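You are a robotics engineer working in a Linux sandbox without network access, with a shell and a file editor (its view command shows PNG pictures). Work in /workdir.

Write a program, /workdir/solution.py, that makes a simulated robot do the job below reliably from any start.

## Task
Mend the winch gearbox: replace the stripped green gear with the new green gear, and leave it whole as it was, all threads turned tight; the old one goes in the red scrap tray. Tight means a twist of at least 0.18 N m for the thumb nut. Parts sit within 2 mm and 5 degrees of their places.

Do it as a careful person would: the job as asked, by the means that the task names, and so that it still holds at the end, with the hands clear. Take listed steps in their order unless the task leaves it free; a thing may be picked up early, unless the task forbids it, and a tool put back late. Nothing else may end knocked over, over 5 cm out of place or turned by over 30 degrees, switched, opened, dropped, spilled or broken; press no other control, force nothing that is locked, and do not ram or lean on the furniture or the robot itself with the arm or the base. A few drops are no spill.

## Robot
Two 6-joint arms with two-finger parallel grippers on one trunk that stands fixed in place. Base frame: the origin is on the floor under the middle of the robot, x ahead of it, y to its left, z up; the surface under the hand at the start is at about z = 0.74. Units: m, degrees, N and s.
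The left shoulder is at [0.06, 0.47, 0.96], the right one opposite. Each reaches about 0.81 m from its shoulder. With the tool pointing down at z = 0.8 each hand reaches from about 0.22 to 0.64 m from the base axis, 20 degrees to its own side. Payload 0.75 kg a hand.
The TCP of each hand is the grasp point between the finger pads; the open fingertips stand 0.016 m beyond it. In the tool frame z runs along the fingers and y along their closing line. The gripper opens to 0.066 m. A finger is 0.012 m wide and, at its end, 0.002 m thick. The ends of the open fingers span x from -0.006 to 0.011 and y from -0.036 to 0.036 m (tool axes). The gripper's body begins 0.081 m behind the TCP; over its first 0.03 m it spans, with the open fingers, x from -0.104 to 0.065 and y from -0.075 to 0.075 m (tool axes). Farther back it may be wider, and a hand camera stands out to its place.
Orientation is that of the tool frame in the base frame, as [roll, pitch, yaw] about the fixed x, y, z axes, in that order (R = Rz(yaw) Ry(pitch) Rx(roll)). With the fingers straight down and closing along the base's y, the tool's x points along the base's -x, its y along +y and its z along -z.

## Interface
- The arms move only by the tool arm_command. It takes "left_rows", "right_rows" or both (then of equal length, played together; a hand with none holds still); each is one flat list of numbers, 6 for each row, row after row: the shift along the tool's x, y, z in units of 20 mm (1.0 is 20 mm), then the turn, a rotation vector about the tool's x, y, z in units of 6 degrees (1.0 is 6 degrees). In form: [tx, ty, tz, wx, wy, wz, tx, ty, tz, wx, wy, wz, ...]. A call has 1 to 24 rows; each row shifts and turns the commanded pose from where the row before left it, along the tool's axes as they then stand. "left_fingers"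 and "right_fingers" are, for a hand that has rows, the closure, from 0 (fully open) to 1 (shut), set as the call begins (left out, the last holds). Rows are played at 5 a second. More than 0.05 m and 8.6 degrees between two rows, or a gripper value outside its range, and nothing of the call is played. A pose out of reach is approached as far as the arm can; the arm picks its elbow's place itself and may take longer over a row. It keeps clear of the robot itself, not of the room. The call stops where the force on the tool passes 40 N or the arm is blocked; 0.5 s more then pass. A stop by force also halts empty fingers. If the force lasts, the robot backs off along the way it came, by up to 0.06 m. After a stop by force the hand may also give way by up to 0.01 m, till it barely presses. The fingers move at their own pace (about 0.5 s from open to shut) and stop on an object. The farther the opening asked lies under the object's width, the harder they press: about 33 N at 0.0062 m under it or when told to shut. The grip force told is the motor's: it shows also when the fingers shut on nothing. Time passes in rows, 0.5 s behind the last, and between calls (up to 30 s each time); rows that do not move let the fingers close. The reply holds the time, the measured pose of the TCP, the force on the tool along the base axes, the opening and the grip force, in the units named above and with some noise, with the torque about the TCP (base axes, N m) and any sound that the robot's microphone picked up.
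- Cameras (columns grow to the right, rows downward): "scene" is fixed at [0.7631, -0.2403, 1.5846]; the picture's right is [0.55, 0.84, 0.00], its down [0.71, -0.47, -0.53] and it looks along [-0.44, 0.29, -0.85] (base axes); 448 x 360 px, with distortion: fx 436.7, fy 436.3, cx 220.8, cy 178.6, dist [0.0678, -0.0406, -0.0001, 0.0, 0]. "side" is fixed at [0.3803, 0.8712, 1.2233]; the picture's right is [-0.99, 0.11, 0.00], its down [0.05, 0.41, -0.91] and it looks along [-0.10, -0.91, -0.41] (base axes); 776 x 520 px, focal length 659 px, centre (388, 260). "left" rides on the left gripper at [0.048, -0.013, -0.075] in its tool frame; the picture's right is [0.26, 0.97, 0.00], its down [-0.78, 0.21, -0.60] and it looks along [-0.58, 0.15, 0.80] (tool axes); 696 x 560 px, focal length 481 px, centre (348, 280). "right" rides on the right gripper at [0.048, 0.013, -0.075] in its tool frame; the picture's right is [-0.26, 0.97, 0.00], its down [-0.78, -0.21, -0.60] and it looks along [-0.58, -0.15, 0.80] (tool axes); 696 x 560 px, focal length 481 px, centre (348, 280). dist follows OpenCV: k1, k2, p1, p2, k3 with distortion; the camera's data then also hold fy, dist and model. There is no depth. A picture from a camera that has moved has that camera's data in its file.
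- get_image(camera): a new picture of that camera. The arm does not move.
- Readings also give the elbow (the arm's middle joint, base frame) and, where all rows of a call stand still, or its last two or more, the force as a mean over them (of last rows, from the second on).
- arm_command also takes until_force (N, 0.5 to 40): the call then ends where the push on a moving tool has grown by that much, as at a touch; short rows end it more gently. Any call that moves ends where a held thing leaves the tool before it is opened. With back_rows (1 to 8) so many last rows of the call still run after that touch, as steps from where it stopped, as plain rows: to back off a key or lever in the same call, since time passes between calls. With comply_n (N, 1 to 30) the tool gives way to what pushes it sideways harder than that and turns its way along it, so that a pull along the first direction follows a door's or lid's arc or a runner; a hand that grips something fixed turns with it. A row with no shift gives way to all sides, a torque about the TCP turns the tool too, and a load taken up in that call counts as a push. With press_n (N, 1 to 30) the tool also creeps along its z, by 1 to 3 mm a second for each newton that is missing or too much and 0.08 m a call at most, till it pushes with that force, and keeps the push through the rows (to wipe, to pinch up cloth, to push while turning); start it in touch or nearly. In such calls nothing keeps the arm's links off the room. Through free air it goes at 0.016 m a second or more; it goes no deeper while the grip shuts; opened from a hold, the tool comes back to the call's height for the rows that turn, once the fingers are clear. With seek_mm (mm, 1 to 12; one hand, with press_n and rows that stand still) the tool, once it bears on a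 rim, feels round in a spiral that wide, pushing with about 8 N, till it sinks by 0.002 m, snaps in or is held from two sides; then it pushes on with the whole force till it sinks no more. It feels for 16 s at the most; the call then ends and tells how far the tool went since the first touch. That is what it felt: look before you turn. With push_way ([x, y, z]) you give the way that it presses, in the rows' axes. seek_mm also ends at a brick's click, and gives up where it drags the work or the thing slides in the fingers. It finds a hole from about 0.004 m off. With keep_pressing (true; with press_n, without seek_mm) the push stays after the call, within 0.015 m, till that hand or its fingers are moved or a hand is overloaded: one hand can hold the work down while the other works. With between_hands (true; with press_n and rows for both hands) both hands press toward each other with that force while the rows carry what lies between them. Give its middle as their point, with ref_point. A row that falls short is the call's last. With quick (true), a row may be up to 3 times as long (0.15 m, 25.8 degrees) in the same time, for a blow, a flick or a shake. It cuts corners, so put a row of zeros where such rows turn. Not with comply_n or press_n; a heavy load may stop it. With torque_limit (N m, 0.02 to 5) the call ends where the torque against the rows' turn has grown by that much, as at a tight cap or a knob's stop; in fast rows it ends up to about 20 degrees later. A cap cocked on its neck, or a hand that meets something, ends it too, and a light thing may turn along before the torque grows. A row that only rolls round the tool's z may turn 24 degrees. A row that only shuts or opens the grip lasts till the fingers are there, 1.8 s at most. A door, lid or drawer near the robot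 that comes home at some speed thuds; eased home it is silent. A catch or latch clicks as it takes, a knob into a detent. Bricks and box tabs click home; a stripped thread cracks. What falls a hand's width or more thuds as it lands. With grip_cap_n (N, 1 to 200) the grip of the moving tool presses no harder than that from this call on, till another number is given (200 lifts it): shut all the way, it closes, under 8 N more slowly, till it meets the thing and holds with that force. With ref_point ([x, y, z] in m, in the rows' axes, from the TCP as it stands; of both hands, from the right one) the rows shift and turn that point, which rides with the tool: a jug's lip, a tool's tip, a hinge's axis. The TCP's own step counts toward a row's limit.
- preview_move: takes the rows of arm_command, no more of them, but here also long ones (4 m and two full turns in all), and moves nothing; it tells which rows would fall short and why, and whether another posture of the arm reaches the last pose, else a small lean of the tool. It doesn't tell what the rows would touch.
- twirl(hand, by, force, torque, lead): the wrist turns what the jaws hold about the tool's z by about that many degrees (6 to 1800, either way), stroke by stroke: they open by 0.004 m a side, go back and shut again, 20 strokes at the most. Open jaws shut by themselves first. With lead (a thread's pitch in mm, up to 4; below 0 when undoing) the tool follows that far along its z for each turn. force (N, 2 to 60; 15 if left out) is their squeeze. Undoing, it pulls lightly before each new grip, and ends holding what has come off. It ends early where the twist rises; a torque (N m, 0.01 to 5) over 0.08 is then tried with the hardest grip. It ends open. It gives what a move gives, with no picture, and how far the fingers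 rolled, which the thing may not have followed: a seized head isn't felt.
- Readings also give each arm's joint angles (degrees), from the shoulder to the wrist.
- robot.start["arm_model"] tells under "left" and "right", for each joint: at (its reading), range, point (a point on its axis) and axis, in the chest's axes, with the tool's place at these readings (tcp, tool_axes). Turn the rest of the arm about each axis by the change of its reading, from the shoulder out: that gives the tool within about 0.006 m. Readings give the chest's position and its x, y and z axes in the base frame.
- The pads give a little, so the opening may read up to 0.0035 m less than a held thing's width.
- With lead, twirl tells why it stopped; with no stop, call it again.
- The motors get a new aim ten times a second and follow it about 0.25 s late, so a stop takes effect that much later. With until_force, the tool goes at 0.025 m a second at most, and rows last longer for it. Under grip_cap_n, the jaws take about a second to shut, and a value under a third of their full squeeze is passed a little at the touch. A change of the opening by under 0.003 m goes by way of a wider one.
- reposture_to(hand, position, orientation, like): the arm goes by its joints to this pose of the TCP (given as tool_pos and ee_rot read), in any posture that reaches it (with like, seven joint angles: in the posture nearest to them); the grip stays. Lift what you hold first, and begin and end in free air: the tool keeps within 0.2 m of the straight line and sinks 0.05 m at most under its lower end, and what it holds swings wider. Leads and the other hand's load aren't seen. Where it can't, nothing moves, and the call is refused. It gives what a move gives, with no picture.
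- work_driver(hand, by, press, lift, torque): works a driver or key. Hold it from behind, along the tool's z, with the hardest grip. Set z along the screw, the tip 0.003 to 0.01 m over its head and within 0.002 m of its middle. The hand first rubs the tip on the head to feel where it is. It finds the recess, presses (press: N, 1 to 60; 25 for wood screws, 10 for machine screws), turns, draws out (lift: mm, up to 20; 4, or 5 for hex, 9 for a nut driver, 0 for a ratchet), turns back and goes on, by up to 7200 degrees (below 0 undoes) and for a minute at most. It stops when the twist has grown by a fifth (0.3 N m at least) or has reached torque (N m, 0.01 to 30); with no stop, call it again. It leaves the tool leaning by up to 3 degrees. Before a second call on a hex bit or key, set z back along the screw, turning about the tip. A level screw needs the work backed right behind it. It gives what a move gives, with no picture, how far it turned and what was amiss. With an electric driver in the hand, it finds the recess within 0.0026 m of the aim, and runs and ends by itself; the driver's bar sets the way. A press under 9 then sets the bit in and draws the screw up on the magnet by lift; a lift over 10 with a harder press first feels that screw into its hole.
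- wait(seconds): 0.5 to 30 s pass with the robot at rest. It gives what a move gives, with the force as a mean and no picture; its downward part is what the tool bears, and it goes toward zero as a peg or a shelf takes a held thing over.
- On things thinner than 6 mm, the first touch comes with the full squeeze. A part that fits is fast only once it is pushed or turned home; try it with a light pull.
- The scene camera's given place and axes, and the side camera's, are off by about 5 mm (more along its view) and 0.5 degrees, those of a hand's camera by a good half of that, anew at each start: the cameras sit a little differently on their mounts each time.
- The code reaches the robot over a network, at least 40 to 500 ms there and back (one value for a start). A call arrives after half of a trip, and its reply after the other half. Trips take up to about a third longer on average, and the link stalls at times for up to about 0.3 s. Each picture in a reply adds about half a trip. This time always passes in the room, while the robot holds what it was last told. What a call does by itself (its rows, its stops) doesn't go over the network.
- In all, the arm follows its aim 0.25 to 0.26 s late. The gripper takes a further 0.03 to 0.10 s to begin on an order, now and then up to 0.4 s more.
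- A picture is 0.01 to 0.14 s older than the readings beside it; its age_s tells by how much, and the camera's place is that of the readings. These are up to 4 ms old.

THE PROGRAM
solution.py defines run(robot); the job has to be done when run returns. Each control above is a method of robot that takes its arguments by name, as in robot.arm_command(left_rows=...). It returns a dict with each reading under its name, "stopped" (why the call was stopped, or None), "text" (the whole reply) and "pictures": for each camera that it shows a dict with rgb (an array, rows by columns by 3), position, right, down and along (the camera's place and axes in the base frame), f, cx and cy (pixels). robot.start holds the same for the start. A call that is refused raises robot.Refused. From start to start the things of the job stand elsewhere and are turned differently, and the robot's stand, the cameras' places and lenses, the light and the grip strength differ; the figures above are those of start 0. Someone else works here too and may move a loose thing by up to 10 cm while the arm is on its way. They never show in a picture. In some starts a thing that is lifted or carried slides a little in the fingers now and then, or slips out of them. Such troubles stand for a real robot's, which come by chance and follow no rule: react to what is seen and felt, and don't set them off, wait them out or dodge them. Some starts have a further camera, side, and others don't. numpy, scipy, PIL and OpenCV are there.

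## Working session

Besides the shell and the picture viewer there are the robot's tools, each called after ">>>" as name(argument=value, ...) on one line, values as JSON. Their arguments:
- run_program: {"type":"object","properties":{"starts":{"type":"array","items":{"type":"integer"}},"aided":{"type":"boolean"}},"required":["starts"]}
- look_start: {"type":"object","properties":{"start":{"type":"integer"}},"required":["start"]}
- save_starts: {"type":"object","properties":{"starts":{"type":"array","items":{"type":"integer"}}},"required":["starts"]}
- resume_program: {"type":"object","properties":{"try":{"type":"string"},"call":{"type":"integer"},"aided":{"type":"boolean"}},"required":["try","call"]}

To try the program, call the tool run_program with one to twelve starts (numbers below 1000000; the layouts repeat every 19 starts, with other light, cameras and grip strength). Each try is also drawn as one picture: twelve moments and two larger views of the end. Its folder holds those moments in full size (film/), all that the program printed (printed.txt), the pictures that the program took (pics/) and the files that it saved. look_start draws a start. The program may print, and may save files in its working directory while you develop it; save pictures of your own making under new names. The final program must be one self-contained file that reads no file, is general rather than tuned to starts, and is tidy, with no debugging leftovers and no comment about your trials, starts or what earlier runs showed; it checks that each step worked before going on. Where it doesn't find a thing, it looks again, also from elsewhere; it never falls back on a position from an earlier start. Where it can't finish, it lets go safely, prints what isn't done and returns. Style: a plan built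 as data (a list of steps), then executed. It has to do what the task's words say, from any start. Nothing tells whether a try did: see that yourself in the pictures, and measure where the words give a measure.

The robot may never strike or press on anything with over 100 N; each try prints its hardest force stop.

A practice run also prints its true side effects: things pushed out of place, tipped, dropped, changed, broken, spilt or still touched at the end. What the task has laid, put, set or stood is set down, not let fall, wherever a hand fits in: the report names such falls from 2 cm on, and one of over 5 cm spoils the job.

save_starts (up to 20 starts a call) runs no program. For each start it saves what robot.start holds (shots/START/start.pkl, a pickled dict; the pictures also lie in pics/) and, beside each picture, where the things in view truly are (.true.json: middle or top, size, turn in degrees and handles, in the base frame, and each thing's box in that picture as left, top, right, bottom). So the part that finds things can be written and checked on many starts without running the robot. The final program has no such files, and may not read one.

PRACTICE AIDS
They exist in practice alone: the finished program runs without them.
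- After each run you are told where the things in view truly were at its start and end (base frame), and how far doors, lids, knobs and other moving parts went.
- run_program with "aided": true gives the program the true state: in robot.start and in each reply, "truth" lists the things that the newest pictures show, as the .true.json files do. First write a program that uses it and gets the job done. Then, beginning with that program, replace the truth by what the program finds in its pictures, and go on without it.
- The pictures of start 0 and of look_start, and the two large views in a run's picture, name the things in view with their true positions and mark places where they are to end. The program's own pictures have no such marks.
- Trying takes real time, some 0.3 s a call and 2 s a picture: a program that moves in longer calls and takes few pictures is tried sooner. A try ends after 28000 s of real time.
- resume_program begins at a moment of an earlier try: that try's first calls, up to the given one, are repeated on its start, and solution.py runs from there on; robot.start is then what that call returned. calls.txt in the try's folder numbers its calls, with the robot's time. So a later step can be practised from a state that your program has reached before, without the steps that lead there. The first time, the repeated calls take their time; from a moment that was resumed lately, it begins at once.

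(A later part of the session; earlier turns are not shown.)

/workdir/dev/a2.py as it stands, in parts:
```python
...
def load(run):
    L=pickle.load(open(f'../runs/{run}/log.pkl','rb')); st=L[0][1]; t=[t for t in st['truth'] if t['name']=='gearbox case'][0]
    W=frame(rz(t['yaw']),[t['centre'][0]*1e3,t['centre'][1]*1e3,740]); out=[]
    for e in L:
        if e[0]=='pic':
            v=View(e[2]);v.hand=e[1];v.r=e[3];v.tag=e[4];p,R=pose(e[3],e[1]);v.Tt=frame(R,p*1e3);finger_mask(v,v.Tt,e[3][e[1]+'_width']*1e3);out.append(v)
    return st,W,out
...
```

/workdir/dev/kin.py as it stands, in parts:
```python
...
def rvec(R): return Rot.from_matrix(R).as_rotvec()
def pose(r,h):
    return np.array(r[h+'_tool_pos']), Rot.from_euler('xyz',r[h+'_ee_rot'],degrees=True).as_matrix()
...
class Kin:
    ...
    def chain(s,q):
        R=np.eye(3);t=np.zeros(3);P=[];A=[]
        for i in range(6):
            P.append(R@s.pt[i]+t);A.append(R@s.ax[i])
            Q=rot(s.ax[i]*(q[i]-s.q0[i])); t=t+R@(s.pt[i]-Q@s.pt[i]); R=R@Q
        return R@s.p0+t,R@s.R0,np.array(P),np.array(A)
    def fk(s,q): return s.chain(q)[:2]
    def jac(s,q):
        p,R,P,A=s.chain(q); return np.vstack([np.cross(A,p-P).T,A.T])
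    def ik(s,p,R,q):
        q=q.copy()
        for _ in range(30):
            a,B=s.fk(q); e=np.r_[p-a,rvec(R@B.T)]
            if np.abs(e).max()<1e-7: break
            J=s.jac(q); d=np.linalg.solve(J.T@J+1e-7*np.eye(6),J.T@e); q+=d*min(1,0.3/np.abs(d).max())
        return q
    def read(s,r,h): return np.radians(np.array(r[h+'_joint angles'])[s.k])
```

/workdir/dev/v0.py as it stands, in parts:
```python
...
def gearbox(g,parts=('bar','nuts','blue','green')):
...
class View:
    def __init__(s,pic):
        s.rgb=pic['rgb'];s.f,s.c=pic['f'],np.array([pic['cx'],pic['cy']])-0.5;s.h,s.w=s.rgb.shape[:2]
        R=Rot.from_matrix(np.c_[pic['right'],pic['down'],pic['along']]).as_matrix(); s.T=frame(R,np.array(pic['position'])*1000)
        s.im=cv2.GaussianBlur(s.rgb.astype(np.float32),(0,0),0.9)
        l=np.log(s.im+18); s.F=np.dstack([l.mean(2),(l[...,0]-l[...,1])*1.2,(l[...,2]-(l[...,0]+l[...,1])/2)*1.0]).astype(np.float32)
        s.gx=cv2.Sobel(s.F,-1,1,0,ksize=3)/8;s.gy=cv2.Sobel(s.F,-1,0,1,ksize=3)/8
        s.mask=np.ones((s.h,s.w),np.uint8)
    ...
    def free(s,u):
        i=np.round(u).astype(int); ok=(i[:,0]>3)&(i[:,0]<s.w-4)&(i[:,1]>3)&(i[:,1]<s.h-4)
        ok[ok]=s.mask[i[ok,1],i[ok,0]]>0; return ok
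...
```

View /workdir/dev/m.png

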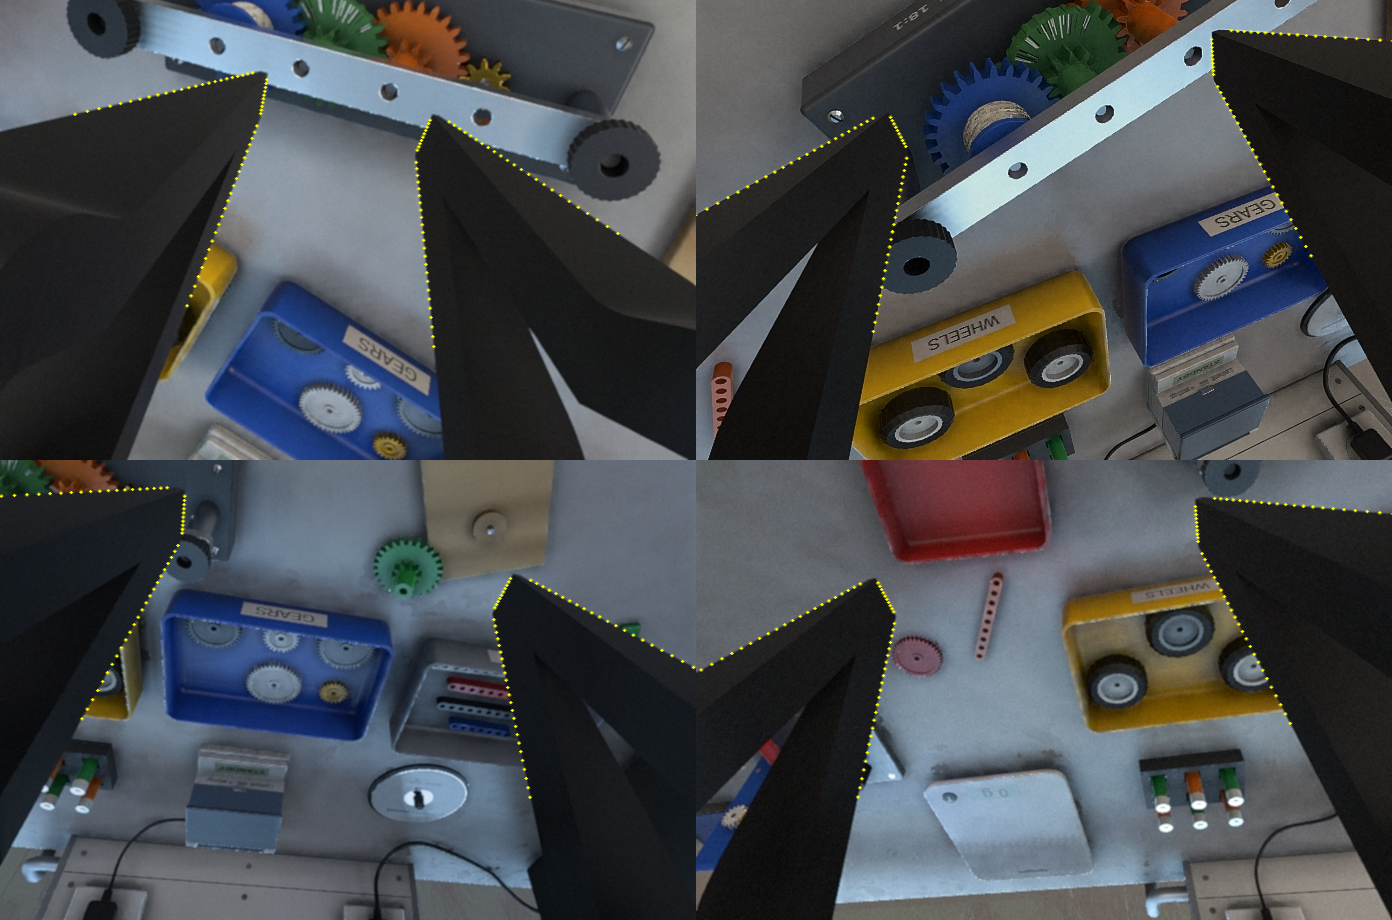

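```bash
cd /workdir/dev; export OMP_NUM_THREADS=1 OPENBLAS_NUM_THREADS=1; cat > a9.py <<'E'
from kin import *
import pickle,sys
np.set_printoptions(precision=2,suppress=True,linewidth=200)
for run in('004_start3','004_start13','004_start17'):
  L=pickle.load(open(f'../runs/{run}/log.pkl','rb')); st=L[0][1]
  for h in('left','right'):
    k=Kin(st,h);S=[];Tq=[];Q=[]
    for e in L[1:]:
        if e[0]!='go' or e[1]!=h: continue
        _,h,p,R,r,tag=e; q=k.read(r,h); a,B=k.fk(q); pm,Rm=pose(r,h); J=k.jac(q)
        w=np.array([1/.00012]*3+[1/np.radians(.04)]*3); A=np.vstack([J*w[:,None],np.eye(6)/np.radians(.03)])
        q=q+np.linalg.lstsq(A,np.r_[np.r_[pm-a,rvec(Rm@B.T)]*w,np.zeros(6)],rcond=None)[0]
        qc=k.ik(p,R,q); S.append(np.degrees(qc-q)); Tq.append(-J.T@np.r_[r[h+'_force'],r[h+'_ft_torque']]);Q.append(np.degrees(q))
    S,Tq,Q=np.array(S),np.array(Tq),np.array(Q); dQ=np.diff(Q,axis=0)
    fit=[np.polyfit(Tq[:,j],S[:,j],1) for j in range(6)]
    print(run,h,'deg/Nm',np.array([f[0] for f in fit]),'off',np.array([f[1] for f in fit]),'res',np.array([np.std(S[:,j]-np.polyval(fit[j],Tq[:,j])) for j in range(6)]))
    for nm,sg in(('hi',1),('lo',-1)):
        print('    ',nm,np.array([np.median(S[1:,j][dQ[:,j]*sg>0.2]) for j in range(6)]),'sd',np.array([np.std(S[1:,j][dQ[:,j]*sg>0.2]) for j in range(6)]),'tq',np.array([np.median(Tq[1:,j][dQ[:,j]*sg>0.2]) for j in range(6)]))
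E
python3 a9.py
```

```text
004_start3 left deg/Nm [ 0.1  -0.26  0.12  0.29 -0.05  1.82] off [-0.04 -0.81  0.25  0.11 -0.14  0.03] res [0.15 0.63 0.27 0.12 0.25 0.15]
     hi [ 0.11  0.22  0.82  0.08 -0.    0.22] sd [0.13 0.18 0.22 0.18 0.21 0.11] tq [ 0.01 -1.72  4.11  0.06 -2.59  0.02]
     lo [-0.14 -1.43 -0.2  -0.06 -0.41 -0.09] sd [0.13 0.17 0.3  0.14 0.21 0.09] tq [-0.15  0.54 -4.18 -0.04  2.92 -0.01]
004_start3 right deg/Nm [ 0.11 -0.16  0.1   0.3  -0.04  3.98] off [ 0.05 -0.41 -0.08 -0.    0.09  0.04] res [0.17 0.7  0.26 0.11 0.26 0.13]
     hi [0.14 0.42 0.24 0.1  0.34 0.16] sd [0.16 0.13 0.26 0.23 0.26 0.11] tq [ 0.26 -1.35  3.44  0.03 -2.33  0.02]
     lo [-0.14 -1.33 -0.5  -0.14 -0.06 -0.16] sd [0.16 0.48 0.33 0.19 0.16 0.12] tq [-0.06  0.36 -3.62 -0.1   2.48 -0.02]
004_start13 left deg/Nm [ 0.22  0.02  0.14  0.52 -0.07  1.41] off [-0.03 -0.27 -0.03  0.1  -0.04 -0.  ] res [0.14 0.63 0.22 0.15 0.24 0.19]
     hi [0.15 0.53 0.47 0.46 0.16 0.2 ] sd [0.09 0.14 0.31 0.21 0.16 0.17] tq [ 0.22 -1.1   3.42  0.09 -1.56 -0.01]
     lo [-0.17 -0.99 -0.52  0.12 -0.31 -0.18] sd [0.08 0.25 0.26 0.11 0.2  0.11] tq [-0.04  0.21 -3.32 -0.08  1.56 -0.03]
004_start13 right deg/Nm [ 0.15 -0.12  0.1   0.16 -0.03  4.21] off [ 0.08 -0.33  0.06 -0.09 -0.12  0.18] res [0.14 0.67 0.28 0.15 0.23 0.19]
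     hi [ 0.17  0.37  0.44  0.25 -0.02  0.35] sd [0.11 0.16 0.22 0.29 0.22 0.15] tq [ 0.18 -1.    3.69  0.04 -2.18  0.01]
     lo [-0.1  -1.25 -0.33 -0.02 -0.32 -0.04] sd [0.07 0.28 0.28 0.16 0.2  0.19] tq [-0.11  0.2  -3.52 -0.    2.64 -0.02]
004_start17 left deg/Nm [ 0.11 -0.17  0.11  0.33 -0.06  2.19] off [-0.03 -0.79  0.13 -0.06 -0.05  0.03] res [0.14 0.64 0.31 0.17 0.22 0.18]
     hi [0.11 0.34 0.58 0.32 0.13 0.17] sd [0.16 0.24 0.3  0.11 0.28 0.15] tq [ 0.05 -1.49  4.12  0.06 -2.4  -0.  ]
     lo [-0.14 -1.31 -0.21  0.03 -0.28 -0.14] sd [0.05 0.24 0.37 0.16 0.15 0.12] tq [-0.03  0.32 -3.71 -0.02  2.97 -0.03]
004_start17 right deg/Nm [ 0.11 -0.06  0.11  0.08 -0.02  4.01] off [ 0.05 -0.6   0.21  0.29 -0.27  0.18] res [0.15 0.69 0.29 0.12 0.23 0.17]
     hi [ 0.18  0.24  0.63  0.48 -0.09  0.41] sd [0.08 0.19 0.27 0.12 0.23 0.16] tq [ 0.02 -0.99  3.54  0.05 -1.52  0.02]
     lo [-0.11 -1.52 -0.2   0.23 -0.42  0.04] sd [0.06 0.34 0.3  0.18 0.18 0.17] tq [ 0.09 -0.06 -3.4   0.03  2.27 -0.03]
```

```bash
cd /workdir/dev; export OMP_NUM_THREADS=1 OPENBLAS_NUM_THREADS=1; python3 - <<'E'
s=open('a9.py').read()
s=s.replace("Tq.append(-J.T@np.r_[r[h+'_force'],r[h+'_ft_torque']])","_,_,P_,A_=k.chain(q);Jw=np.cross(A_,P_[4]-P_).T;Tq.append(-(Jw.T@r[h+'_force']+A_@r[h+'_ft_torque']))")
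open('a9.py','w').write(s)
E
python3 a9.py | grep -v "^    "; python3 - <<'E'
import pickle,numpy as np
L=pickle.load(open('../runs/004_start3/log.pkl','rb'))
for e in [e for e in L[1:] if e[0]=='go' and e[1]=='right'][17:40]: print(e[4]['right_force'],e[4]['right_ft_torque'],end=' | ')
E
```

```text
004_start3 left deg/Nm [0.21 0.37 0.44 1.4  1.06 1.8 ] off [-0.04 -0.33  0.35  0.06 -0.19  0.03] res [0.14 0.2  0.28 0.11 0.17 0.15]
004_start3 right deg/Nm [0.16 0.37 0.4  0.68 0.67 3.97] off [ 0.04 -0.19 -0.03  0.02  0.08  0.04] res [0.16 0.15 0.27 0.11 0.21 0.13]
004_start13 left deg/Nm [0.36 0.36 0.4  1.61 0.78 1.43] off [-0.04 -0.01  0.04  0.14 -0.06 -0.  ] res [0.13 0.16 0.23 0.12 0.15 0.19]
004_start13 right deg/Nm [0.28 0.34 0.39 0.63 0.72 4.22] off [ 0.06 -0.16  0.08 -0.08 -0.13  0.18] res [0.13 0.16 0.26 0.15 0.19 0.19]
004_start17 left deg/Nm [0.25 0.34 0.4  1.56 0.63 2.16] off [-0.03 -0.26  0.24 -0.02 -0.09  0.03] res [0.14 0.21 0.31 0.14 0.19 0.18]
004_start17 right deg/Nm [0.18 0.35 0.38 1.14 0.67 4.  ] off [ 0.04 -0.36  0.26  0.26 -0.27  0.18] res [0.14 0.19 0.25 0.1  0.19 0.17]
[-9.0, -12.0, -1.4] [0.26, -0.13, -0.02] | [-8.0, -11.3, -2.0] [0.27, -0.1, -0.03] | [-9.2, -10.6, -1.5] [0.26, -0.08, -0.02] | [-9.4, -11.7, -2.1] [0.26, -0.12, -0.04] | [-9.6, -11.7, -1.7] [0.28, -0.12, -0.02] | [4.1, 4.8, 3.3] [-0.17, 0.19, -0.04] | [7.6, 8.5, 1.4] [-0.18, 0.19, 0.02] | [9.3, 10.4, -0.2] [-0.16, 0.19, 0.01] | [11.6, 13.4, -0.1] [-0.18, 0.21, 0.05] | [12.4, 14.8, 0.7] [-0.15, 0.22, -0.02] | [10.8, 14.1, -0.2] [-0.21, 0.22, 0.02] | [9.6, 12.5, -0.4] [-0.16, 0.18, 0.02] | [11.0, 13.1, -0.6] [-0.12, 0.2, 0.04] | [-1.3, -1.3, -5.1] [0.24, -0.12, -0.03] | [-2.9, -3.7, -3.9] [0.25, -0.09, -0.01] | [-6.8, -7.0, -2.7] [0.26, -0.1, -0.05] | [-7.2, -11.2, -1.6] [0.27, -0.08,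 -0.01] | [-8.1, -11.1, -2.0] [0.28, -0.12, 0.03] | [-9.4, -11.4, -2.3] [0.25, -0.12, 0.03] | [-8.9, -12.5, -2.4] [0.26, -0.11, 0.0] | [-8.7, -13.1, -1.8] [0.27, -0.1, 0.0] | [3.8, 5.5, 2.5] [-0.15, 0.19, 0.01] | [6.6, 8.6, 1.5] [-0.16, 0.22, -0.02] | 
```

```bash
mkdir -p /workdir/src; cd /workdir/src; cat > 10_base.py <<'E'
"""Mends the winch gearbox: swaps the stripped green gear for the new one.

Lengths are in mm and angles in degrees unless said otherwise; poses are 4 x 4 matrices.
The parts are found by fitting their known shapes to the hand cameras' pictures, and each
picture of the gearbox also calibrates the arm that took it.
"""
import copy
import itertools

import cv2
import numpy as np
from scipy.optimize import minimize
from scipy.spatial.transform import Rotation

TABLE = 740.0
X, Y, UP = np.eye(3)
DEG = np.pi / 180


class Trouble(Exception):
    """A step did not work."""


# ---------------------------------------------------------------- poses

def rot(vector):
    return cv2.Rodrigues(np.asarray(vector, float))[0]


def rotvec(matrix):
    return Rotation.from_matrix(matrix).as_rotvec()


def frame(rotation=np.eye(3), at=(0, 0, 0)):
    pose = np.eye(4)
    pose[:3, :3], pose[:3, 3] = rotation, at
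    return pose


def inv(pose):
    return frame(pose[:3, :3].T, -pose[:3, :3].T @ pose[:3, 3])


def apply(pose, points):
    return np.asarray(points, float) @ pose[:3, :3].T + pose[:3, 3]


def upright(at, yaw=0.0):
    return frame(rot(UP * yaw * DEG), at)


def shifted(pose, by):
    return frame(pose[:3, :3], pose[:3, 3] + by)


def twist(six, pivot):
    """The motion that turns about pivot by six[3:] (radians) and shifts by six[:3]."""
    turn = rot(six[3:])
    return frame(turn, pivot - turn @ pivot + six[:3])


def untwist(motion, pivot):
    return np.r_[apply(motion, pivot) - pivot, rotvec(motion[:3, :3])]


def between(a, b, share):
    return twist(untwist(b @ inv(a), a[:3, 3]) * share, a[:3, 3]) @ a


def unit(vector):
    return vector / (np.linalg.norm(vector, axis=-1, keepdims=True) + 1e-12)


def heading(angle):
    return np.array([np.cos(angle * DEG), np.sin(angle * DEG), 0.0])


def azimuth(vector):
    return np.arctan2(vector[1], vector[0]) / DEG


def wrap(angle, period=360.0):
    return (angle + period / 2) % period - period / 2


def tilt(pose):
    return np.arccos(np.clip(pose[2, 2], -1, 1)) / DEG


def levelled(pose):
    """The pose with its z set straight up by the shortest turn."""
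    turn = unit(np.cross(pose[:3, 2], UP)) * tilt(pose) * DEG
    return frame(rot(turn) @ pose[:3, :3], pose[:3, 3])


def hand_down(facing, lean=0.0):
    """Tool axes with the fingers down, the camera looking toward facing, and the tips leaning that way."""
    return rot(UP * facing * DEG) @ rot(-Y * lean * DEG) @ np.diag([-1.0, 1.0, -1.0])


def spread(shift, turn, axes=np.eye(3)):
    """Covariance of a twist from its deviations (mm, degrees) along the given axes."""
    both = np.kron(np.eye(2), axes)
    return both @ np.diag(np.r_[np.ones(3) * shift, np.ones(3) * turn * DEG] ** 2) @ both.T


def lever(offset):
    """Carries a twist to a pivot that lies offset away."""
    carry = np.eye(6)
    carry[:3, 3:] = np.cross(np.eye(3), offset).T
    return carry

E
cat > 20_shapes.py <<'E'

# ---------------------------------------------------------------- shapes

class Solid:
    """An upright prism, with points and outward normals round its outline."""
    hollow = False
    teeth = 0
    flanks = 0

    def __init__(self, centre, size, low, high, top=True, bottom=True):
        self.centre, self.size, self.low, self.high = np.array(centre, float), size, low, high
        self.top, self.bottom = top, bottom

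    def span(self, points, eye):
        """The stretch of each ray from a point to the eye that lies between the end faces."""
        way = eye - points
        rise = np.where(np.abs(way[:, 2]) < 1e-9, 1e-9, way[:, 2])
        a, b = (self.low - points[:, 2]) / rise, (self.high - points[:, 2]) / rise
        return (np.maximum(np.minimum(a, b), 0), np.minimum(np.maximum(a, b), 1),
                points[:, :2] - self.centre, way[:, :2] + 1e-9)

    def edges(self, eye):
        """Rows of point, outward normal, tangent and weight for the edges that face the eye."""
        count = len(self.points)
        front = ((eye[:2] - self.points) * self.normals).sum(1) > 0
        normals = np.c_[self.normals, np.zeros(count)]
        tangents = np.cross(UP, normals)
        rows = []
        for height, open_face, wanted in ((self.high, eye[2] > self.high, self.top),
                                          (self.low, eye[2] < self.low, self.bottom)):
            if self.hollow:
                weight = np.full(count, 1.0 * open_face)
            else:
                weight = np.where(front, 0.5, 1.0) if open_face else 1.0 * front
            rows.append(np.c_[self.points, np.full(count, height), normals, tangents, weight * wanted])
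        away = eye[:2] - self.centre
        if self.flanks and np.linalg.norm(away) > 1.5 * self.size:
            for side in (-1, 1):
                normal = heading(azimuth(away) + side * np.arccos(self.size / np.linalg.norm(away)) / DEG)
                for share in (np.arange(self.flanks) + 0.5) / self.flanks:
                    height = self.low + share * (self.high - self.low)
                    rows.append(np.r_[self.centre + self.size * normal[:2], height, normal, UP, 1.0][None])
        return np.vstack(rows)

    def corners(self):
        return np.vstack([np.c_[self.points, np.full(len(self.points), z)] for z in (self.low, self.high)])


class Round(Solid):
    def __init__(self, centre, radius, low, high, **edges):
        super().__init__(centre, radius, low, high, **edges)
        angles = np.linspace(0, 2 * np.pi, int(10 + 2.5 * radius), endpoint=False)
        self.normals = np.c_[np.cos(angles), np.sin(angles)]
        self.points = self.centre + radius * self.normals
        self.flanks = int((high - low) / 2.5)

    def hides(self, points, eye):
        first, last, start, way = self.span(points, eye)
        nearest = np.clip(-(start * way).sum(1) / (way * way).sum(1), first, last)
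        return (last > first) & (np.linalg.norm(start + nearest[:, None] * way, axis=1) < self.size)


class Hole(Round):
    hollow = True

    def __init__(self, centre, radius, low, high):
        super().__init__(centre, radius, low - 0.3, high + 0.01)
        self.flanks = 0

    def hides(self, points, eye):
        return np.zeros(len(points), bool)


class Block(Solid):
    def __init__(self, half, low, high, **edges):
        super().__init__((0, 0), np.array(half, float), low, high, **edges)
        points, normals = [], []
        for normal in np.vstack([np.eye(2), -np.eye(2)]):
            along = np.abs(normal[::-1])
            reach = along @ self.size - 3
            for offset in np.linspace(-reach, reach, int(reach / 1.8) + 2):
                points.append(normal * self.size + offset * along)
                normals.append(normal)
        self.points, self.normals = np.array(points), np.array(normals)

    def hides(self, points, eye):
        first, last, start, way = self.span(points, eye)
        a, b = (-self.size - start) / way, (self.size - start) / way
        return np.maximum(first, np.minimum(a, b).max(1)) < np.minimum(last, np.maximum(a, b).min(1))


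class Toothed(Round):
    """A spur gear; phase is the angle of a tooth."""
    PROFILES = {26: ((23.5, 1.8), (26.0, 1.42), (27.9, 0.55)), 10: ((7.7, 1.35), (9.8, 1.55), (11.8, 0.6))}

    def __init__(self, centre, teeth, low, high, phase, worn=(0, 0)):
        super().__init__(centre, self.PROFILES[teeth][-1][0], low, high)
        self.teeth, self.worn, self.flanks = teeth, worn, 0
        self.set_phase(phase)

    def set_phase(self, phase):
        self.phase = phase
        radii, halves = np.array(self.PROFILES[self.teeth]).T
        radii, halves = np.r_[radii, radii[::-1]], np.r_[-halves, halves[::-1]]
        middles = wrap(phase + np.arange(self.teeth) * 360 / self.teeth)[:, None]
        left = np.where((self.worn[0] < middles) & (middles < self.worn[1]), 0.2, 1.0)
        self.angles = (middles * DEG + np.arcsin(halves / radii)).ravel()
        self.radii = (radii[0] + (radii - radii[0]) * left).ravel()
        outline = np.c_[np.cos(self.angles), np.sin(self.angles)] * self.radii[:, None]
        sides = np.roll(outline, -1, 0) - outline
        self.points = self.centre + outline + sides / 2
        self.normals = unit(np.c_[sides[:, 1], -sides[:, 0]])

    def hides(self, points, eye):
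        hit = super().hides(points, eye)
        if hit.any():
            first, last, start, way = self.span(points[hit], eye)
            shares = first[:, None] + (last - first)[:, None] * np.linspace(0, 1, 10)
            path = start[:, None] + shares[..., None] * way[:, None]
            rim = np.interp(np.arctan2(path[..., 1], path[..., 0]), self.angles, self.radii, period=2 * np.pi)
            hit[hit] = (np.linalg.norm(path, axis=2) < rim).any(1)
        return hit


class Part:
    """A rigid thing. Its origin is the middle of its underside; seat is its place in the gearbox."""

    def __init__(self, name, solids, seat, width=0.0, bite=0.0, radius=0.0, colour=None):
        self.name, self.solids, self.seat = name, solids, np.array(seat, float)
        self.width, self.bite, self.radius, self.colour = width, bite, radius, colour
        self.height = max(solid.high for solid in solids)
        self.pose = None
        self.mounted = True
        self.hand = None
        self.in_hand = None


AXLE_TOP, STUD_TOP = 83.0, 93.0
WHEEL_PHASE = 180 / 26


def make_parts():
    """The gearbox as it stands at first: x runs along the bar toward the drum, z up from the table."""
    mid = (0, 0)
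    case = [Block((114.5, 39.6), 6, 30.5, bottom=False),
            Toothed((-18, 0), 26, 34.5, 42, WHEEL_PHASE), Toothed((-18, 0), 10, 42, 50.8, 0),
            Round((-18, 0), 6.5, 50.8, 77), Toothed((-54, 0), 10, 35, 42, 0), Round((-54, 0), 3, 42, 44)]
    for end in (-1, 1):
        case += [Round((100 * end, 0), 7, 30.5, 78), Round((100 * end, 0), 3, 78, STUD_TOP, bottom=False)]
        case += [Round((104.5 * end, 29.8 * side), 3.1, 30.5, 33.3, bottom=False) for side in (-1, 1)]
    case += [Round((x, 0), 2.5, low, AXLE_TOP, bottom=False) for x, low in ((-18, 77), (18, 43), (54, 52))]

    def green(worn):
        return [Toothed(mid, 26, 0.5, 8, WHEEL_PHASE, worn), Toothed(mid, 10, 8, 16.8, 0),
                Round(mid, 6.5, 16.8, 34), Hole(mid, 3, 0, 34)]

    def nut(name, x):
        return Part(name, [Round(mid, 13.5, 0, 12.5), Hole(mid, 4.2, 0, 12.5)], (x, 0, 86), 27, 9.5, 14)

    drum = [Toothed(mid, 26, 0.5, 8, WHEEL_PHASE), Round(mid, 13.9, 8, 23, top=False),
            Round(mid, 15, 23, 25), Hole(mid, 3, 0, 25)]
    bar = [Block((112, 10.05), 0.3, 8)] + [Hole((x, 0), 3.3, 0, 8) for x in (-54, -18, 18, 54)]
    bar += [Hole((x, 0), 3.8, 0, 8) for x in (-100, 100)]
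    parts = [Part("case", case, (0, 0, 0)),
             nut("drum-end nut", 100), nut("motor-end nut", -100),
             Part("bridge bar", bar, (0, 0, 78), 20, 6.5, 113),
             Part("drum gear", drum, (54, 0, 52), 29, 11, 28, "blue"),
             Part("stripped gear", green((-150, -45)), (18, 0, 43), 13, 12, 28, "green"),
             Part("new gear", green((0, 0)), (18, 0, 43), 13, 12, 28, "green")]
    parts[-1].mounted = False
    return {part.name: part for part in parts}


def finger_corners(side, opening):
    """Corners of a finger in the tool frame, at its tip and 46 mm behind: inner -x, inner +x, outer +x, outer -x."""
    tip = [(-1.6, 0, 16), (8.3, 0, 16), (8.3, 2.05, 16), (-1.6, 2.05, 16)]
    root = [(-18.2, 4.5, -30), (17.5, 4.5, -30), (17.5, 22.05, -30), (-18.2, 22.05, -30)]
    return (np.array([tip, root]) + Y * opening / 2) * (1, side, 1)

E
cat > 30_vision.py <<'E'

# ---------------------------------------------------------------- pictures

class View:
    """A picture with its camera's pose; free marks the pixels that the fingers do not cover."""
    HUES = {"red": (-22, 9), "orange": (10, 36), "green": (85, 168), "blue": (205, 245)}

    def __init__(self, picture):
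        self.rgb = np.ascontiguousarray(picture["rgb"])
        self.height, self.width = self.rgb.shape[:2]
        self.focal = np.array([picture["f"], picture.get("fy", picture["f"])])
        self.middle = np.array([picture["cx"], picture["cy"]]) - 0.5
        self.dist = np.asarray(picture.get("dist", np.zeros(5)), float)
        axes = Rotation.from_matrix(np.c_[picture["right"], picture["down"], picture["along"]]).as_matrix()
        self.pose = frame(axes, 1000 * np.asarray(picture["position"]))
        self.smooth = cv2.GaussianBlur(self.rgb.astype(np.float32), (0, 0), 0.9)
        mix = np.array([[1 / 3, 1 / 3, 1 / 3], [1.2, -1.2, 0], [-0.5, -0.5, 1]], np.float32)
        self.tones = cv2.transform(np.log(self.smooth + 18), mix)
        self.slopes = [cv2.Sobel(self.tones, -1, 1 - k, k) / 8 for k in (0, 1)]
        self.free = np.ones((self.height, self.width), np.uint8)
        self.field = None

    def pixels(self, points):
        """Pixels of points that are given in the camera's frame."""
        flat = points[..., :2] / np.maximum(points[..., 2:], 1.0)
        if self.dist.any():
            square = np.minimum((flat ** 2).sum(-1, keepdims=True), 1.0)
            flat = flat * (1 + square * (self.dist[0] + square * (self.dist[1] + square * self.dist[4])))
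        return flat * self.focal + self.middle

    def on_plane(self, pixel, height):
        """The point at that height which the pixel shows."""
        way = self.pose[:3, :3] @ np.r_[(pixel - self.middle) / self.focal, 1]
        return self.pose[:3, 3] + way * (height - self.pose[2, 3]) / min(way[2], -0.05)

    def shows(self, pixels):
        cells = np.round(pixels).astype(int)
        inside = ((cells > 3) & (cells < (self.width - 4, self.height - 4))).all(-1)
        inside[inside] = self.free[cells[inside][:, 1], cells[inside][:, 0]] > 0
        return inside

    def cover(self, points):
        """Marks the hull of these points of the camera's frame as not free."""
        hull = cv2.convexHull(np.clip(self.pixels(points), -4000, 4000).astype(np.int32))
        cv2.fillConvexPoly(self.free, hull, 0)

    def mask_fingers(self, tool_in_camera, opening, margin=4):
        for side in (-1, 1):
            tip, root = finger_corners(side, opening)
            self.cover(apply(tool_in_camera, np.vstack([tip, root, root + 0.45 * (root - tip)])))
            knuckle = [(x, side * (opening / 2 + y), z) for x, z in ((-24, -35), (26, -37), (-24, -62), (29, -62))
                       for y in (-3, 45)]
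            self.cover(apply(tool_in_camera, knuckle))
        self.free = cv2.erode(self.free, np.ones((2 * margin + 1,) * 2, np.uint8))

    def colour(self, name):
        """The pixels of that colour."""
        hue, saturation, value = cv2.split(cv2.cvtColor(self.smooth / 255, cv2.COLOR_RGB2HSV))
        low, high = self.HUES[name]
        least = 0.28 if name == "green" else 0.45
        return ((hue - low) % 360 < high - low) & (saturation > least) & (value > 0.09) & (self.free > 0)

    def from_above(self, image, xs, ys, height):
        """The image laid out on a level grid (rows along x), and which cells the picture shows."""
        grid = np.stack(np.broadcast_arrays(xs[:, None], ys[None], height), -1)
        points = apply(inv(self.pose), grid)
        pixels = self.pixels(points)
        seen = self.shows(pixels) & (points[..., 2] > 20)
        return cv2.remap(image.astype(np.float32), pixels.astype(np.float32), None, cv2.INTER_LINEAR), seen

    def edge_strength(self, pixels, normals):
        """The slope across the wanted direction at rows of pixels, and how much it is an edge of that direction."""
        along_x, along_y = (cv2.remap(s, pixels.astype(np.float32), None, cv2.INTER_LINEAR) for s in self.slopes)
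        a, b = normals[:, None, None, 0], normals[:, None, None, 1]
        across = np.linalg.norm(along_x * a + along_y * b, axis=2)
        aside = np.linalg.norm(along_x * b - along_y * a, axis=2)
        return across, across ** 2 / (across ** 2 + 3 * aside ** 2 + 1e-9) * across / (across + 0.03)

    def find_edges(self, pixels, normals, reach):
        """How far along each normal the likeliest edge lies, and how clear it is."""
        step = 0.5 if reach < 2.4 else 1.0
        offsets = np.arange(-max(3, int(2.5 * reach)), max(3, int(2.5 * reach)) + 0.01, step)
        slope, clear = self.edge_strength(pixels[:, None] + offsets[:, None] * normals[:, None], normals)
        clear[:, [0, -1]] = 0
        clear[:, 1:-1] *= (slope[:, 1:-1] >= slope[:, :-2]) & (slope[:, 1:-1] > slope[:, 2:])
        best = np.clip((clear * np.exp(-0.5 * (offsets / reach) ** 2)).argmax(1), 1, len(offsets) - 2)
        row = np.arange(len(pixels))
        before, at, after = slope[row, best - 1], slope[row, best], slope[row, best + 1]
        fine = np.clip(0.5 * (before - after) / np.minimum(before - 2 * at + after, -1e-9), -1, 1)
        return offsets[best] + step * fine, clear[row, best]

    def best_shift(self, pixels, normals, reach):
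        """The shift of at most reach pixels that lays these edges best on the picture's, and its score."""
        if self.field is None:
            small = cv2.GaussianBlur(self.tones, (0, 0), 1.4)[::2, ::2]
            gx, gy = (cv2.Sobel(small, -1, 1 - k, k) / 8 for k in (0, 1))
            xx, yy, xy = (gx * gx).sum(2), (gy * gy).sum(2), (gx * gy).sum(2)
            self.field = np.dstack([xx - yy, 2 * xy]) * (self.free[::2, ::2] / (xx + yy + 0.035 ** 2))[..., None]
        cells, half = np.round(pixels / 2).astype(int), int(reach / 2) + 1
        low, high = cells.min(0) - 2, cells.max(0) + 3
        stencil = np.zeros((high[1] - low[1], high[0] - low[0], 2), np.float32)
        np.add.at(stencil, (cells[:, 1] - low[1], cells[:, 0] - low[0]),
                  np.c_[normals[:, 0] ** 2 - normals[:, 1] ** 2, 2 * normals[:, 0] * normals[:, 1]])
        move = np.array([[1.0, 0, half - low[0]], [0, 1.0, half - low[1]]])
        window = cv2.warpAffine(self.field.astype(np.float32), move, tuple(int(n) for n in high - low + 2 * half))
        match = cv2.matchTemplate(window, cv2.GaussianBlur(stencil, (0, 0), 0.8), cv2.TM_CCORR) / len(pixels)
        _, score, _, corner = cv2.minMaxLoc(match)
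        return 2.0 * (np.array(corner) - half), score


class Fit:
    """Lays the edges of parts on a picture by one rigid motion.

    group and others are lists of (part, pose in the camera's frame); the others only hide things.
    doubt is the covariance of the motion about pivot, in the camera's frame.
    """

    def __init__(self, view, group, others, pivot, doubt):
        self.view, self.group, self.others, self.pivot, self.doubt = view, group, others, pivot, doubt
        self.motion, self.score, self.count, self.information = np.eye(4), 0.0, 0, np.zeros((6, 6))

    def hidden(self, points, motion, skip=None):
        hit = np.zeros(len(points), bool)
        for part, pose in [(part, motion @ pose) for part, pose in self.group] + self.others:
            back = inv(pose)
            local = apply(back, points)
            for solid in part.solids:
                if solid is not skip:
                    hit |= solid.hides(local, back[:3, 3])
        return hit

    def in_view(self, rows, pose, motion, skip=None):
        """Points, tangents and weights of these edge rows, and which of them can be seen."""
        points = apply(pose, rows[:, :3])
        seen = (rows[:, 9] > 0) & (points[:, 2] > 20) & self.view.shows(self.view.pixels(points))
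        lifted = points[seen] + 0.25 * rows[seen, 3:6] @ pose[:3, :3].T - 0.1 * unit(points[seen])
        seen[seen] = ~self.hidden(lifted, motion, skip)
        return np.c_[points, rows[:, 6:9] @ pose[:3, :3].T, rows[:, 9]], seen

    def samples(self, motion, teeth=True):
        found = []
        for part, pose in self.group:
            pose = motion @ pose
            rows = np.vstack([s.edges(inv(pose)[:3, 3]) for s in part.solids if teeth or not s.teeth])
            rows, seen = self.in_view(rows, pose, motion)
            found.append(rows[seen])
        return np.vstack(found)

    def project(self, samples, motion=np.eye(4)):
        points = apply(motion, samples[:, :3])
        pixels = self.view.pixels(points)
        along = unit(self.view.pixels(points + 0.1 * samples[:, 3:6] @ motion[:3, :3].T) - pixels)
        return points, pixels, np.c_[along[:, 1], -along[:, 0]]

    def sensitivity(self, points, directions):
        """Pixels moved along the directions for each unit of twist."""
        depth = points[:, 2:]
        shift = self.view.focal[0] * np.c_[directions, -(directions * points[:, :2] / depth).sum(1)] / depth
        return np.c_[shift, np.cross(points - self.pivot, shift)]

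    def guesses(self, teeth):
        """The best few motions of a coarse search over the doubt."""
        samples = self.samples(self.motion, teeth)
        if len(samples) < 15:
            return []
        root = np.linalg.cholesky(self.doubt)
        flow = np.stack([self.sensitivity(samples[:, :3], np.tile(way, (len(samples), 1))) @ root for way in np.eye(2)])
        mean = flow.mean(1)
        slide = np.linalg.pinv(mean)
        rest = (flow @ (np.eye(6) - slide @ mean)).reshape(-1, 6) / np.sqrt(len(samples))
        _, sizes, modes = np.linalg.svd(rest, full_matrices=False)
        steps = [min(int(2.2 * size / 3.5 + 0.4), most) for size, most in zip(sizes, (4, 3, 1))]
        reach = min(3 * np.linalg.norm(mean, 2) + 3, 130)
        found = []
        for place in itertools.product(*[np.linspace(-2, 2, 2 * n + 1) if n else [0] for n in steps]):
            six = np.array(place) @ modes[:3]
            _, pixels, normals = self.project(samples, twist(root @ six, self.pivot))
            shift, score = self.view.best_shift(pixels, normals, reach)
            six = six + slide @ shift
            found.append((score * np.exp(-0.01 * six @ six), twist(root @ six, self.pivot) @ self.motion))
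        return [motion for _, motion in sorted(found, key=lambda item: -item[0])[:3]]

    def refine(self, motion, reaches=(3, 2.2, 1.6, 1.3, 1, 1), teeth=True):
        """Gives the score, the motion, the number of edge points and their information matrix."""
        prior = np.linalg.inv(self.doubt)
        for turn, reach in enumerate(reaches):
            if turn % 3 == 0:
                samples, base = self.samples(motion, teeth), inv(motion)
                if len(samples) < 15:
                    return 0.0, motion, 0, np.zeros((6, 6))
            points, pixels, normals = self.project(samples, motion @ base)
            offsets, clear = self.view.find_edges(pixels, normals, 1.3 * reach)
            slopes, so_far, step = self.sensitivity(points, normals), untwist(motion, self.pivot), np.zeros(6)
            for _ in range(4):
                weights = clear ** 2 * samples[:, 6] / (1 + ((offsets - slopes @ step) / (0.8 * reach)) ** 2) ** 2
                information = (slopes.T * weights) @ slopes
                step = np.linalg.solve(information + prior, (slopes.T * weights) @ offsets - prior @ so_far)
            motion = twist(step, self.pivot) @ motion
        score = np.average(clear * np.exp(-0.5 * offsets ** 2), weights=samples[:, 6])
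        return score, motion, len(samples), information

    def turn_teeth(self, motion):
        """Sets the phase of each toothed solid of the group to what the picture shows."""
        for part, pose in self.group:
            pose = motion @ pose
            for solid in (solid for solid in part.solids if solid.teeth):
                phases, rows, trial = solid.phase + np.arange(-6, 6) * 30 / solid.teeth, [], copy.copy(solid)
                for phase in phases:
                    trial.set_phase(phase)
                    rows.append(trial.edges(inv(pose)[:3, 3])[:len(trial.points)])
                samples, seen = self.in_view(np.vstack(rows), pose, motion, solid)
                if seen.sum() < 14 * len(phases):
                    continue
                _, pixels, normals = self.project(samples[seen])
                offsets, clear = self.view.find_edges(pixels, normals, 1.5)
                scores = np.zeros(len(seen))
                scores[seen] = clear * np.exp(-0.5 * (offsets / 1.5) ** 2)
                scores = scores.reshape(len(phases), -1).sum(1) / (seen.reshape(len(phases), -1).sum(1) + 5)
                best = scores.argmax()
                before, at, after = scores[best - 1], scores[best], scores[(best + 1) % len(phases)]
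                solid.set_phase(phases[best] + 0.5 * (before - after) / min(before - 2 * at + after, -1e-9)
                                * 30 / solid.teeth)

    def run(self, search=True, teeth=True):
        """Fits the group; with teeth false, the coarse search does not rely on the gears' phases."""
        starts = [self.motion] + (self.guesses(teeth) if search else [])
        tried = [self.refine(motion, teeth=teeth) for motion in starts]
        prior = np.linalg.inv(self.doubt)
        sixes = [untwist(result[1], self.pivot) for result in tried]
        best = np.argmax([result[0] * np.exp(-0.004 * six @ prior @ six) for result, six in zip(tried, sixes)])
        self.turn_teeth(tried[best][1])
        self.score, self.motion, self.count, self.information = self.refine(tried[best][1], (2, 1.5, 1.2, 1, 1))
        return self


def fit_fingers(view, tool_in_camera, opening):
    """The twist of the tool in its own frame that lays the fingers' outlines on the picture, with its information."""
    rows = []
    for side in (-1, 1):
        tip, root = finger_corners(side, opening)
        for a, b, out, shares in ((tip[0], tip[1], UP, np.linspace(0.15, 0.85, 12)),
                                  (tip[0], root[0], -X, np.linspace(0.04, 0.75, 24)),
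                                  (tip[2], root[2], side * Y, np.linspace(0.04, 0.75, 24))):
            rows += [np.r_[a + share * (b - a), unit(b - a), out] for share in shares]
    rows, grey = np.array(rows), view.smooth.mean(2)
    prior, six = np.linalg.inv(spread(3.0, 0.3)), np.zeros(6)

    def pixels_at(motion, offset=0.0):
        return view.pixels(apply(tool_in_camera @ twist(motion, np.zeros(3)), rows[:, :3] + offset))

    for reach in (45, 32, 22, 14, 8, 5, 4):
        pixels = pixels_at(six)
        along = unit(pixels_at(six, 0.1 * rows[:, 3:6]) - pixels)
        normals = np.c_[along[:, 1], -along[:, 0]]
        normals *= np.sign(((pixels_at(six, 0.1 * rows[:, 6:]) - pixels) * normals).sum(1))[:, None]
        offsets = np.arange(-reach, reach + 0.1, 0.5)
        path = (pixels[:, None] + offsets[:, None] * normals[:, None]).astype(np.float32)
        level = cv2.remap(grey, path, None, cv2.INTER_LINEAR, borderMode=cv2.BORDER_REPLICATE)
        rise = 2 * np.gradient(level, axis=1)
        peaks = (rise >= np.roll(rise, 1, 1)) & (rise > np.roll(rise, -1, 1))
        merit = peaks * rise / (np.maximum.accumulate(level, 1) + 10) * np.exp(-0.5 * (offsets / reach) ** 2)
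        best, row = np.clip(merit.argmax(1), 1, len(offsets) - 2), np.arange(len(rows))
        before, at, after = rise[row, best - 1], rise[row, best], rise[row, best + 1]
        found = offsets[best] + np.clip(0.25 * (before - after) / np.minimum(before - 2 * at + after, -1e-9), -0.5, 0.5)
        slopes = np.array([((pixels_at(six + 1e-4 * way) - pixels) * normals).sum(1) / 1e-4 for way in np.eye(6)]).T
        step = np.zeros(6)
        for scale in (1.0, 0.5, 0.25, 0.2):
            weights = (at > 2.5) * view.shows(pixels) / (1 + ((found - slopes @ step) / (scale * reach)) ** 2) ** 2
            information = (slopes.T * weights) @ slopes / 4
            step = np.linalg.solve(information + prior, (slopes.T * weights) @ found / 4 - prior @ six)
        six = six + step
    return six, information, weights.mean()

E
cat > 40_arm.py <<'E'

# ---------------------------------------------------------------- arms

class Arm:
    """One arm: its kinematics, its calibration from pictures, and moves that allow for joint friction."""
    JOINTS = [0, 1, 3, 4, 5, 6]
    PLAY = np.array([0.15, 0.82, 0.36, 0.09, 0.14, 0.13]) * DEG   # half the dead band that friction makes
    SOFT = np.array([0.36, 0.36, 0.41, 1.5, 1.0, 4.5]) * DEG      # give for each N m
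    REACH = 596.0                                                 # from the shoulder to the wrist, elbow still bent
    # Calibration: joint offsets, base shift, sag of shoulder and elbow, twist of the camera's mount.
    PRIOR = np.r_[np.array([2.5, 1.0, 1.0, 3.0, 2.0, 3.0]) * DEG, 15, 15, 5, 0.6 * DEG, 0.6 * DEG,
                  3, 3, 3, np.full(3, 0.3 * DEG)]
    SCATTER = spread(0.3, 0.14)                                   # what the calibration leaves unexplained

    def __init__(self, robot, name):
        self.robot, self.name = robot, name
        start = robot.start
        model = start["arm_model"][name]
        chest = np.round(1000 * np.asarray(start["chest position"]))
        self.home = np.array(model["at"])[self.JOINTS] * DEG
        self.limits = np.array(model["range"])[self.JOINTS] * DEG
        self.points = 1000 * np.array(model["point"])[self.JOINTS] + chest
        self.axes = unit(np.array(model["axis"])[self.JOINTS])
        self.home_tool = frame(Rotation.from_matrix(np.array(model["tool_axes"]).T).as_matrix(),
                               1000 * np.array(model["tcp"]) + chest)
        self.shoulder = self.points[1]
        self.side = np.sign(self.shoulder[1])
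        self.mount = inv(self.home_tool) @ View(start["pictures"][name]).pose
        self.values, self.covariance = np.zeros(17), np.diag(self.PRIOR ** 2)
        self.sightings, self.mount_fits = [], []
        self.nudge = np.zeros(3)
        self.strain = np.zeros(6)
        self.holding = None
        self.take(start)

    # ---- kinematics

    def chain(self, angles):
        """The tool's pose for these angles, with a point on each joint's axis and that axis."""
        motion, points, axes = np.eye(4), [], []
        for point, axis, turn in zip(self.points, self.axes, angles - self.home):
            points.append(apply(motion, point))
            axes.append(motion[:3, :3] @ axis)
            motion = motion @ twist(np.r_[0, 0, 0, axis * turn], point)
        return motion @ self.home_tool, np.array(points), np.array(axes)

    def jacobian(self, angles, at=None):
        pose, points, axes = self.chain(angles)
        return np.vstack([np.cross(axes, (pose[:3, 3] if at is None else at) - points).T, axes.T])

    def loads(self, angles):
        """How far the forearm's and the whole arm's weight hang out, as shares of a stretched arm's."""
        upper, fore = np.sin(angles[1] + 0.2), np.sin(angles[1] + angles[2])
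        return np.array([0.6 * upper + 0.4 * fore, fore]) - (0.8, 1.0)

    def true_angles(self, angles):
        return angles + self.values[:6] + np.r_[0, self.values[9:11] * self.loads(angles), 0, 0, 0]

    def tool_at(self, angles):
        return shifted(self.chain(self.true_angles(angles))[0], self.values[6:9] + self.nudge)

    def tool(self):
        """Where the tool truly is."""
        return self.tool_at(self.angles)

    def camera_in_tool(self):
        return twist(self.values[11:], np.zeros(3)) @ self.mount

    def solve(self, pose, seed=None):
        """The joint readings at which the tool truly has that pose, or None."""
        angles = (self.angles if seed is None else seed).copy()
        for _ in range(60):
            now = self.tool_at(angles)
            error = untwist(pose @ inv(now), now[:3, 3])
            if np.abs(error * (1, 1, 1, 200, 200, 200)).max() < 0.01:
                inside = (angles > self.limits[:, 0] + 2 * DEG).all() and (angles < self.limits[:, 1] - 2 * DEG).all()
                return angles if inside else None
            step = np.linalg.lstsq(self.jacobian(self.true_angles(angles)), error, rcond=None)[0]
            angles += step * min(1, 0.25 / np.abs(step).max())
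            angles[2] = max(angles[2], 16 * DEG)
        return None

    def stretch(self, pose):
        """The distance from the shoulder to the wrist with the tool at that pose."""
        return np.linalg.norm(pose[:3, 3] - 200 * pose[:3, 2] - self.shoulder - self.values[6:9])

    def outward(self, point):
        return azimuth(point - self.shoulder)

    def distance(self, point):
        return np.linalg.norm((point - self.shoulder)[:2])

    # ---- calibration

    def camera_slopes(self, angles, pivot):
        """The camera's twist about pivot for each unit of the calibration values."""
        tool = self.tool_at(angles)
        joints = self.jacobian(self.true_angles(angles), pivot - self.values[6:9])
        mount = lever(pivot - tool[:3, 3]) @ np.kron(np.eye(2), tool[:3, :3])
        return np.c_[joints, np.eye(6)[:, :3], joints[:, 1:3] * self.loads(angles), mount]

    def calibrate(self):
        """Fits the calibration to all sightings of the gearbox and of the fingers."""
        self.nudge = np.zeros(3)
        for _ in range(3):
            information = np.diag(self.PRIOR ** -2.0)
            pull = -information @ self.values
            for six, weight in self.mount_fits:
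                information[11:, 11:] += weight / len(self.mount_fits)
                pull[11:] += weight @ (six - self.values[11:]) / len(self.mount_fits)
            for angles, camera, pivot, weight in self.sightings:
                error = untwist(camera @ inv(self.tool_at(angles) @ self.camera_in_tool()), pivot)
                slopes = self.camera_slopes(angles, pivot)
                if len(self.sightings) > 3:
                    weight = weight / np.sqrt(1 + error @ weight @ error / 12)
                information += slopes.T @ weight @ slopes
                pull += slopes.T @ weight @ error
            self.covariance = np.linalg.inv(information)
            self.values = self.values + self.covariance @ pull

    def learn_mount(self, view):
        """Finds how the camera sits on the gripper from the fingers' outlines."""
        six, information, share = fit_fingers(view, inv(self.mount), self.opening)
        if share > 0.45:
            self.mount_fits.append((-six, np.linalg.inv(np.linalg.inv(information + np.diag([0.01] * 3 + [100] * 3))
                                                        + spread(0.15, 0.05))))
            self.calibrate()
        return share > 0.45

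    def picture(self):
        """A new picture from this hand, with the camera's calibrated pose and the fingers masked."""
        view = View(self.robot.get_image(camera=self.name)["pictures"][self.name])
        self.angles = self.fused(self.angles, view.pose @ inv(self.mount), 0.02)
        return view

    def place_view(self, view):
        view.pose = self.tool() @ self.camera_in_tool()
        view.mask_fingers(inv(self.camera_in_tool()), self.opening)
        return view

    # ---- readings

    def fused(self, angles, pose, blur):
        """Joint angles that agree best with rounded ones and with a read pose."""
        now = self.chain(angles)[0]
        weights = 1 / np.r_[np.full(3, 0.1), np.full(3, blur * DEG)]
        rows = np.vstack([self.jacobian(angles) * weights[:, None], np.eye(6) / (0.035 * DEG)])
        error = np.r_[untwist(pose @ inv(now), now[:3, 3]) * weights, np.zeros(6)]
        return angles + np.linalg.lstsq(rows, error, rcond=None)[0]

    def take(self, reply):
        read = {key[len(self.name) + 1:]: value for key, value in reply.items() if key.startswith(self.name + "_")}
        pose = frame(Rotation.from_euler("xyz", read["ee_rot"], degrees=True).as_matrix(),
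                     1000 * np.array(read["tool_pos"]))
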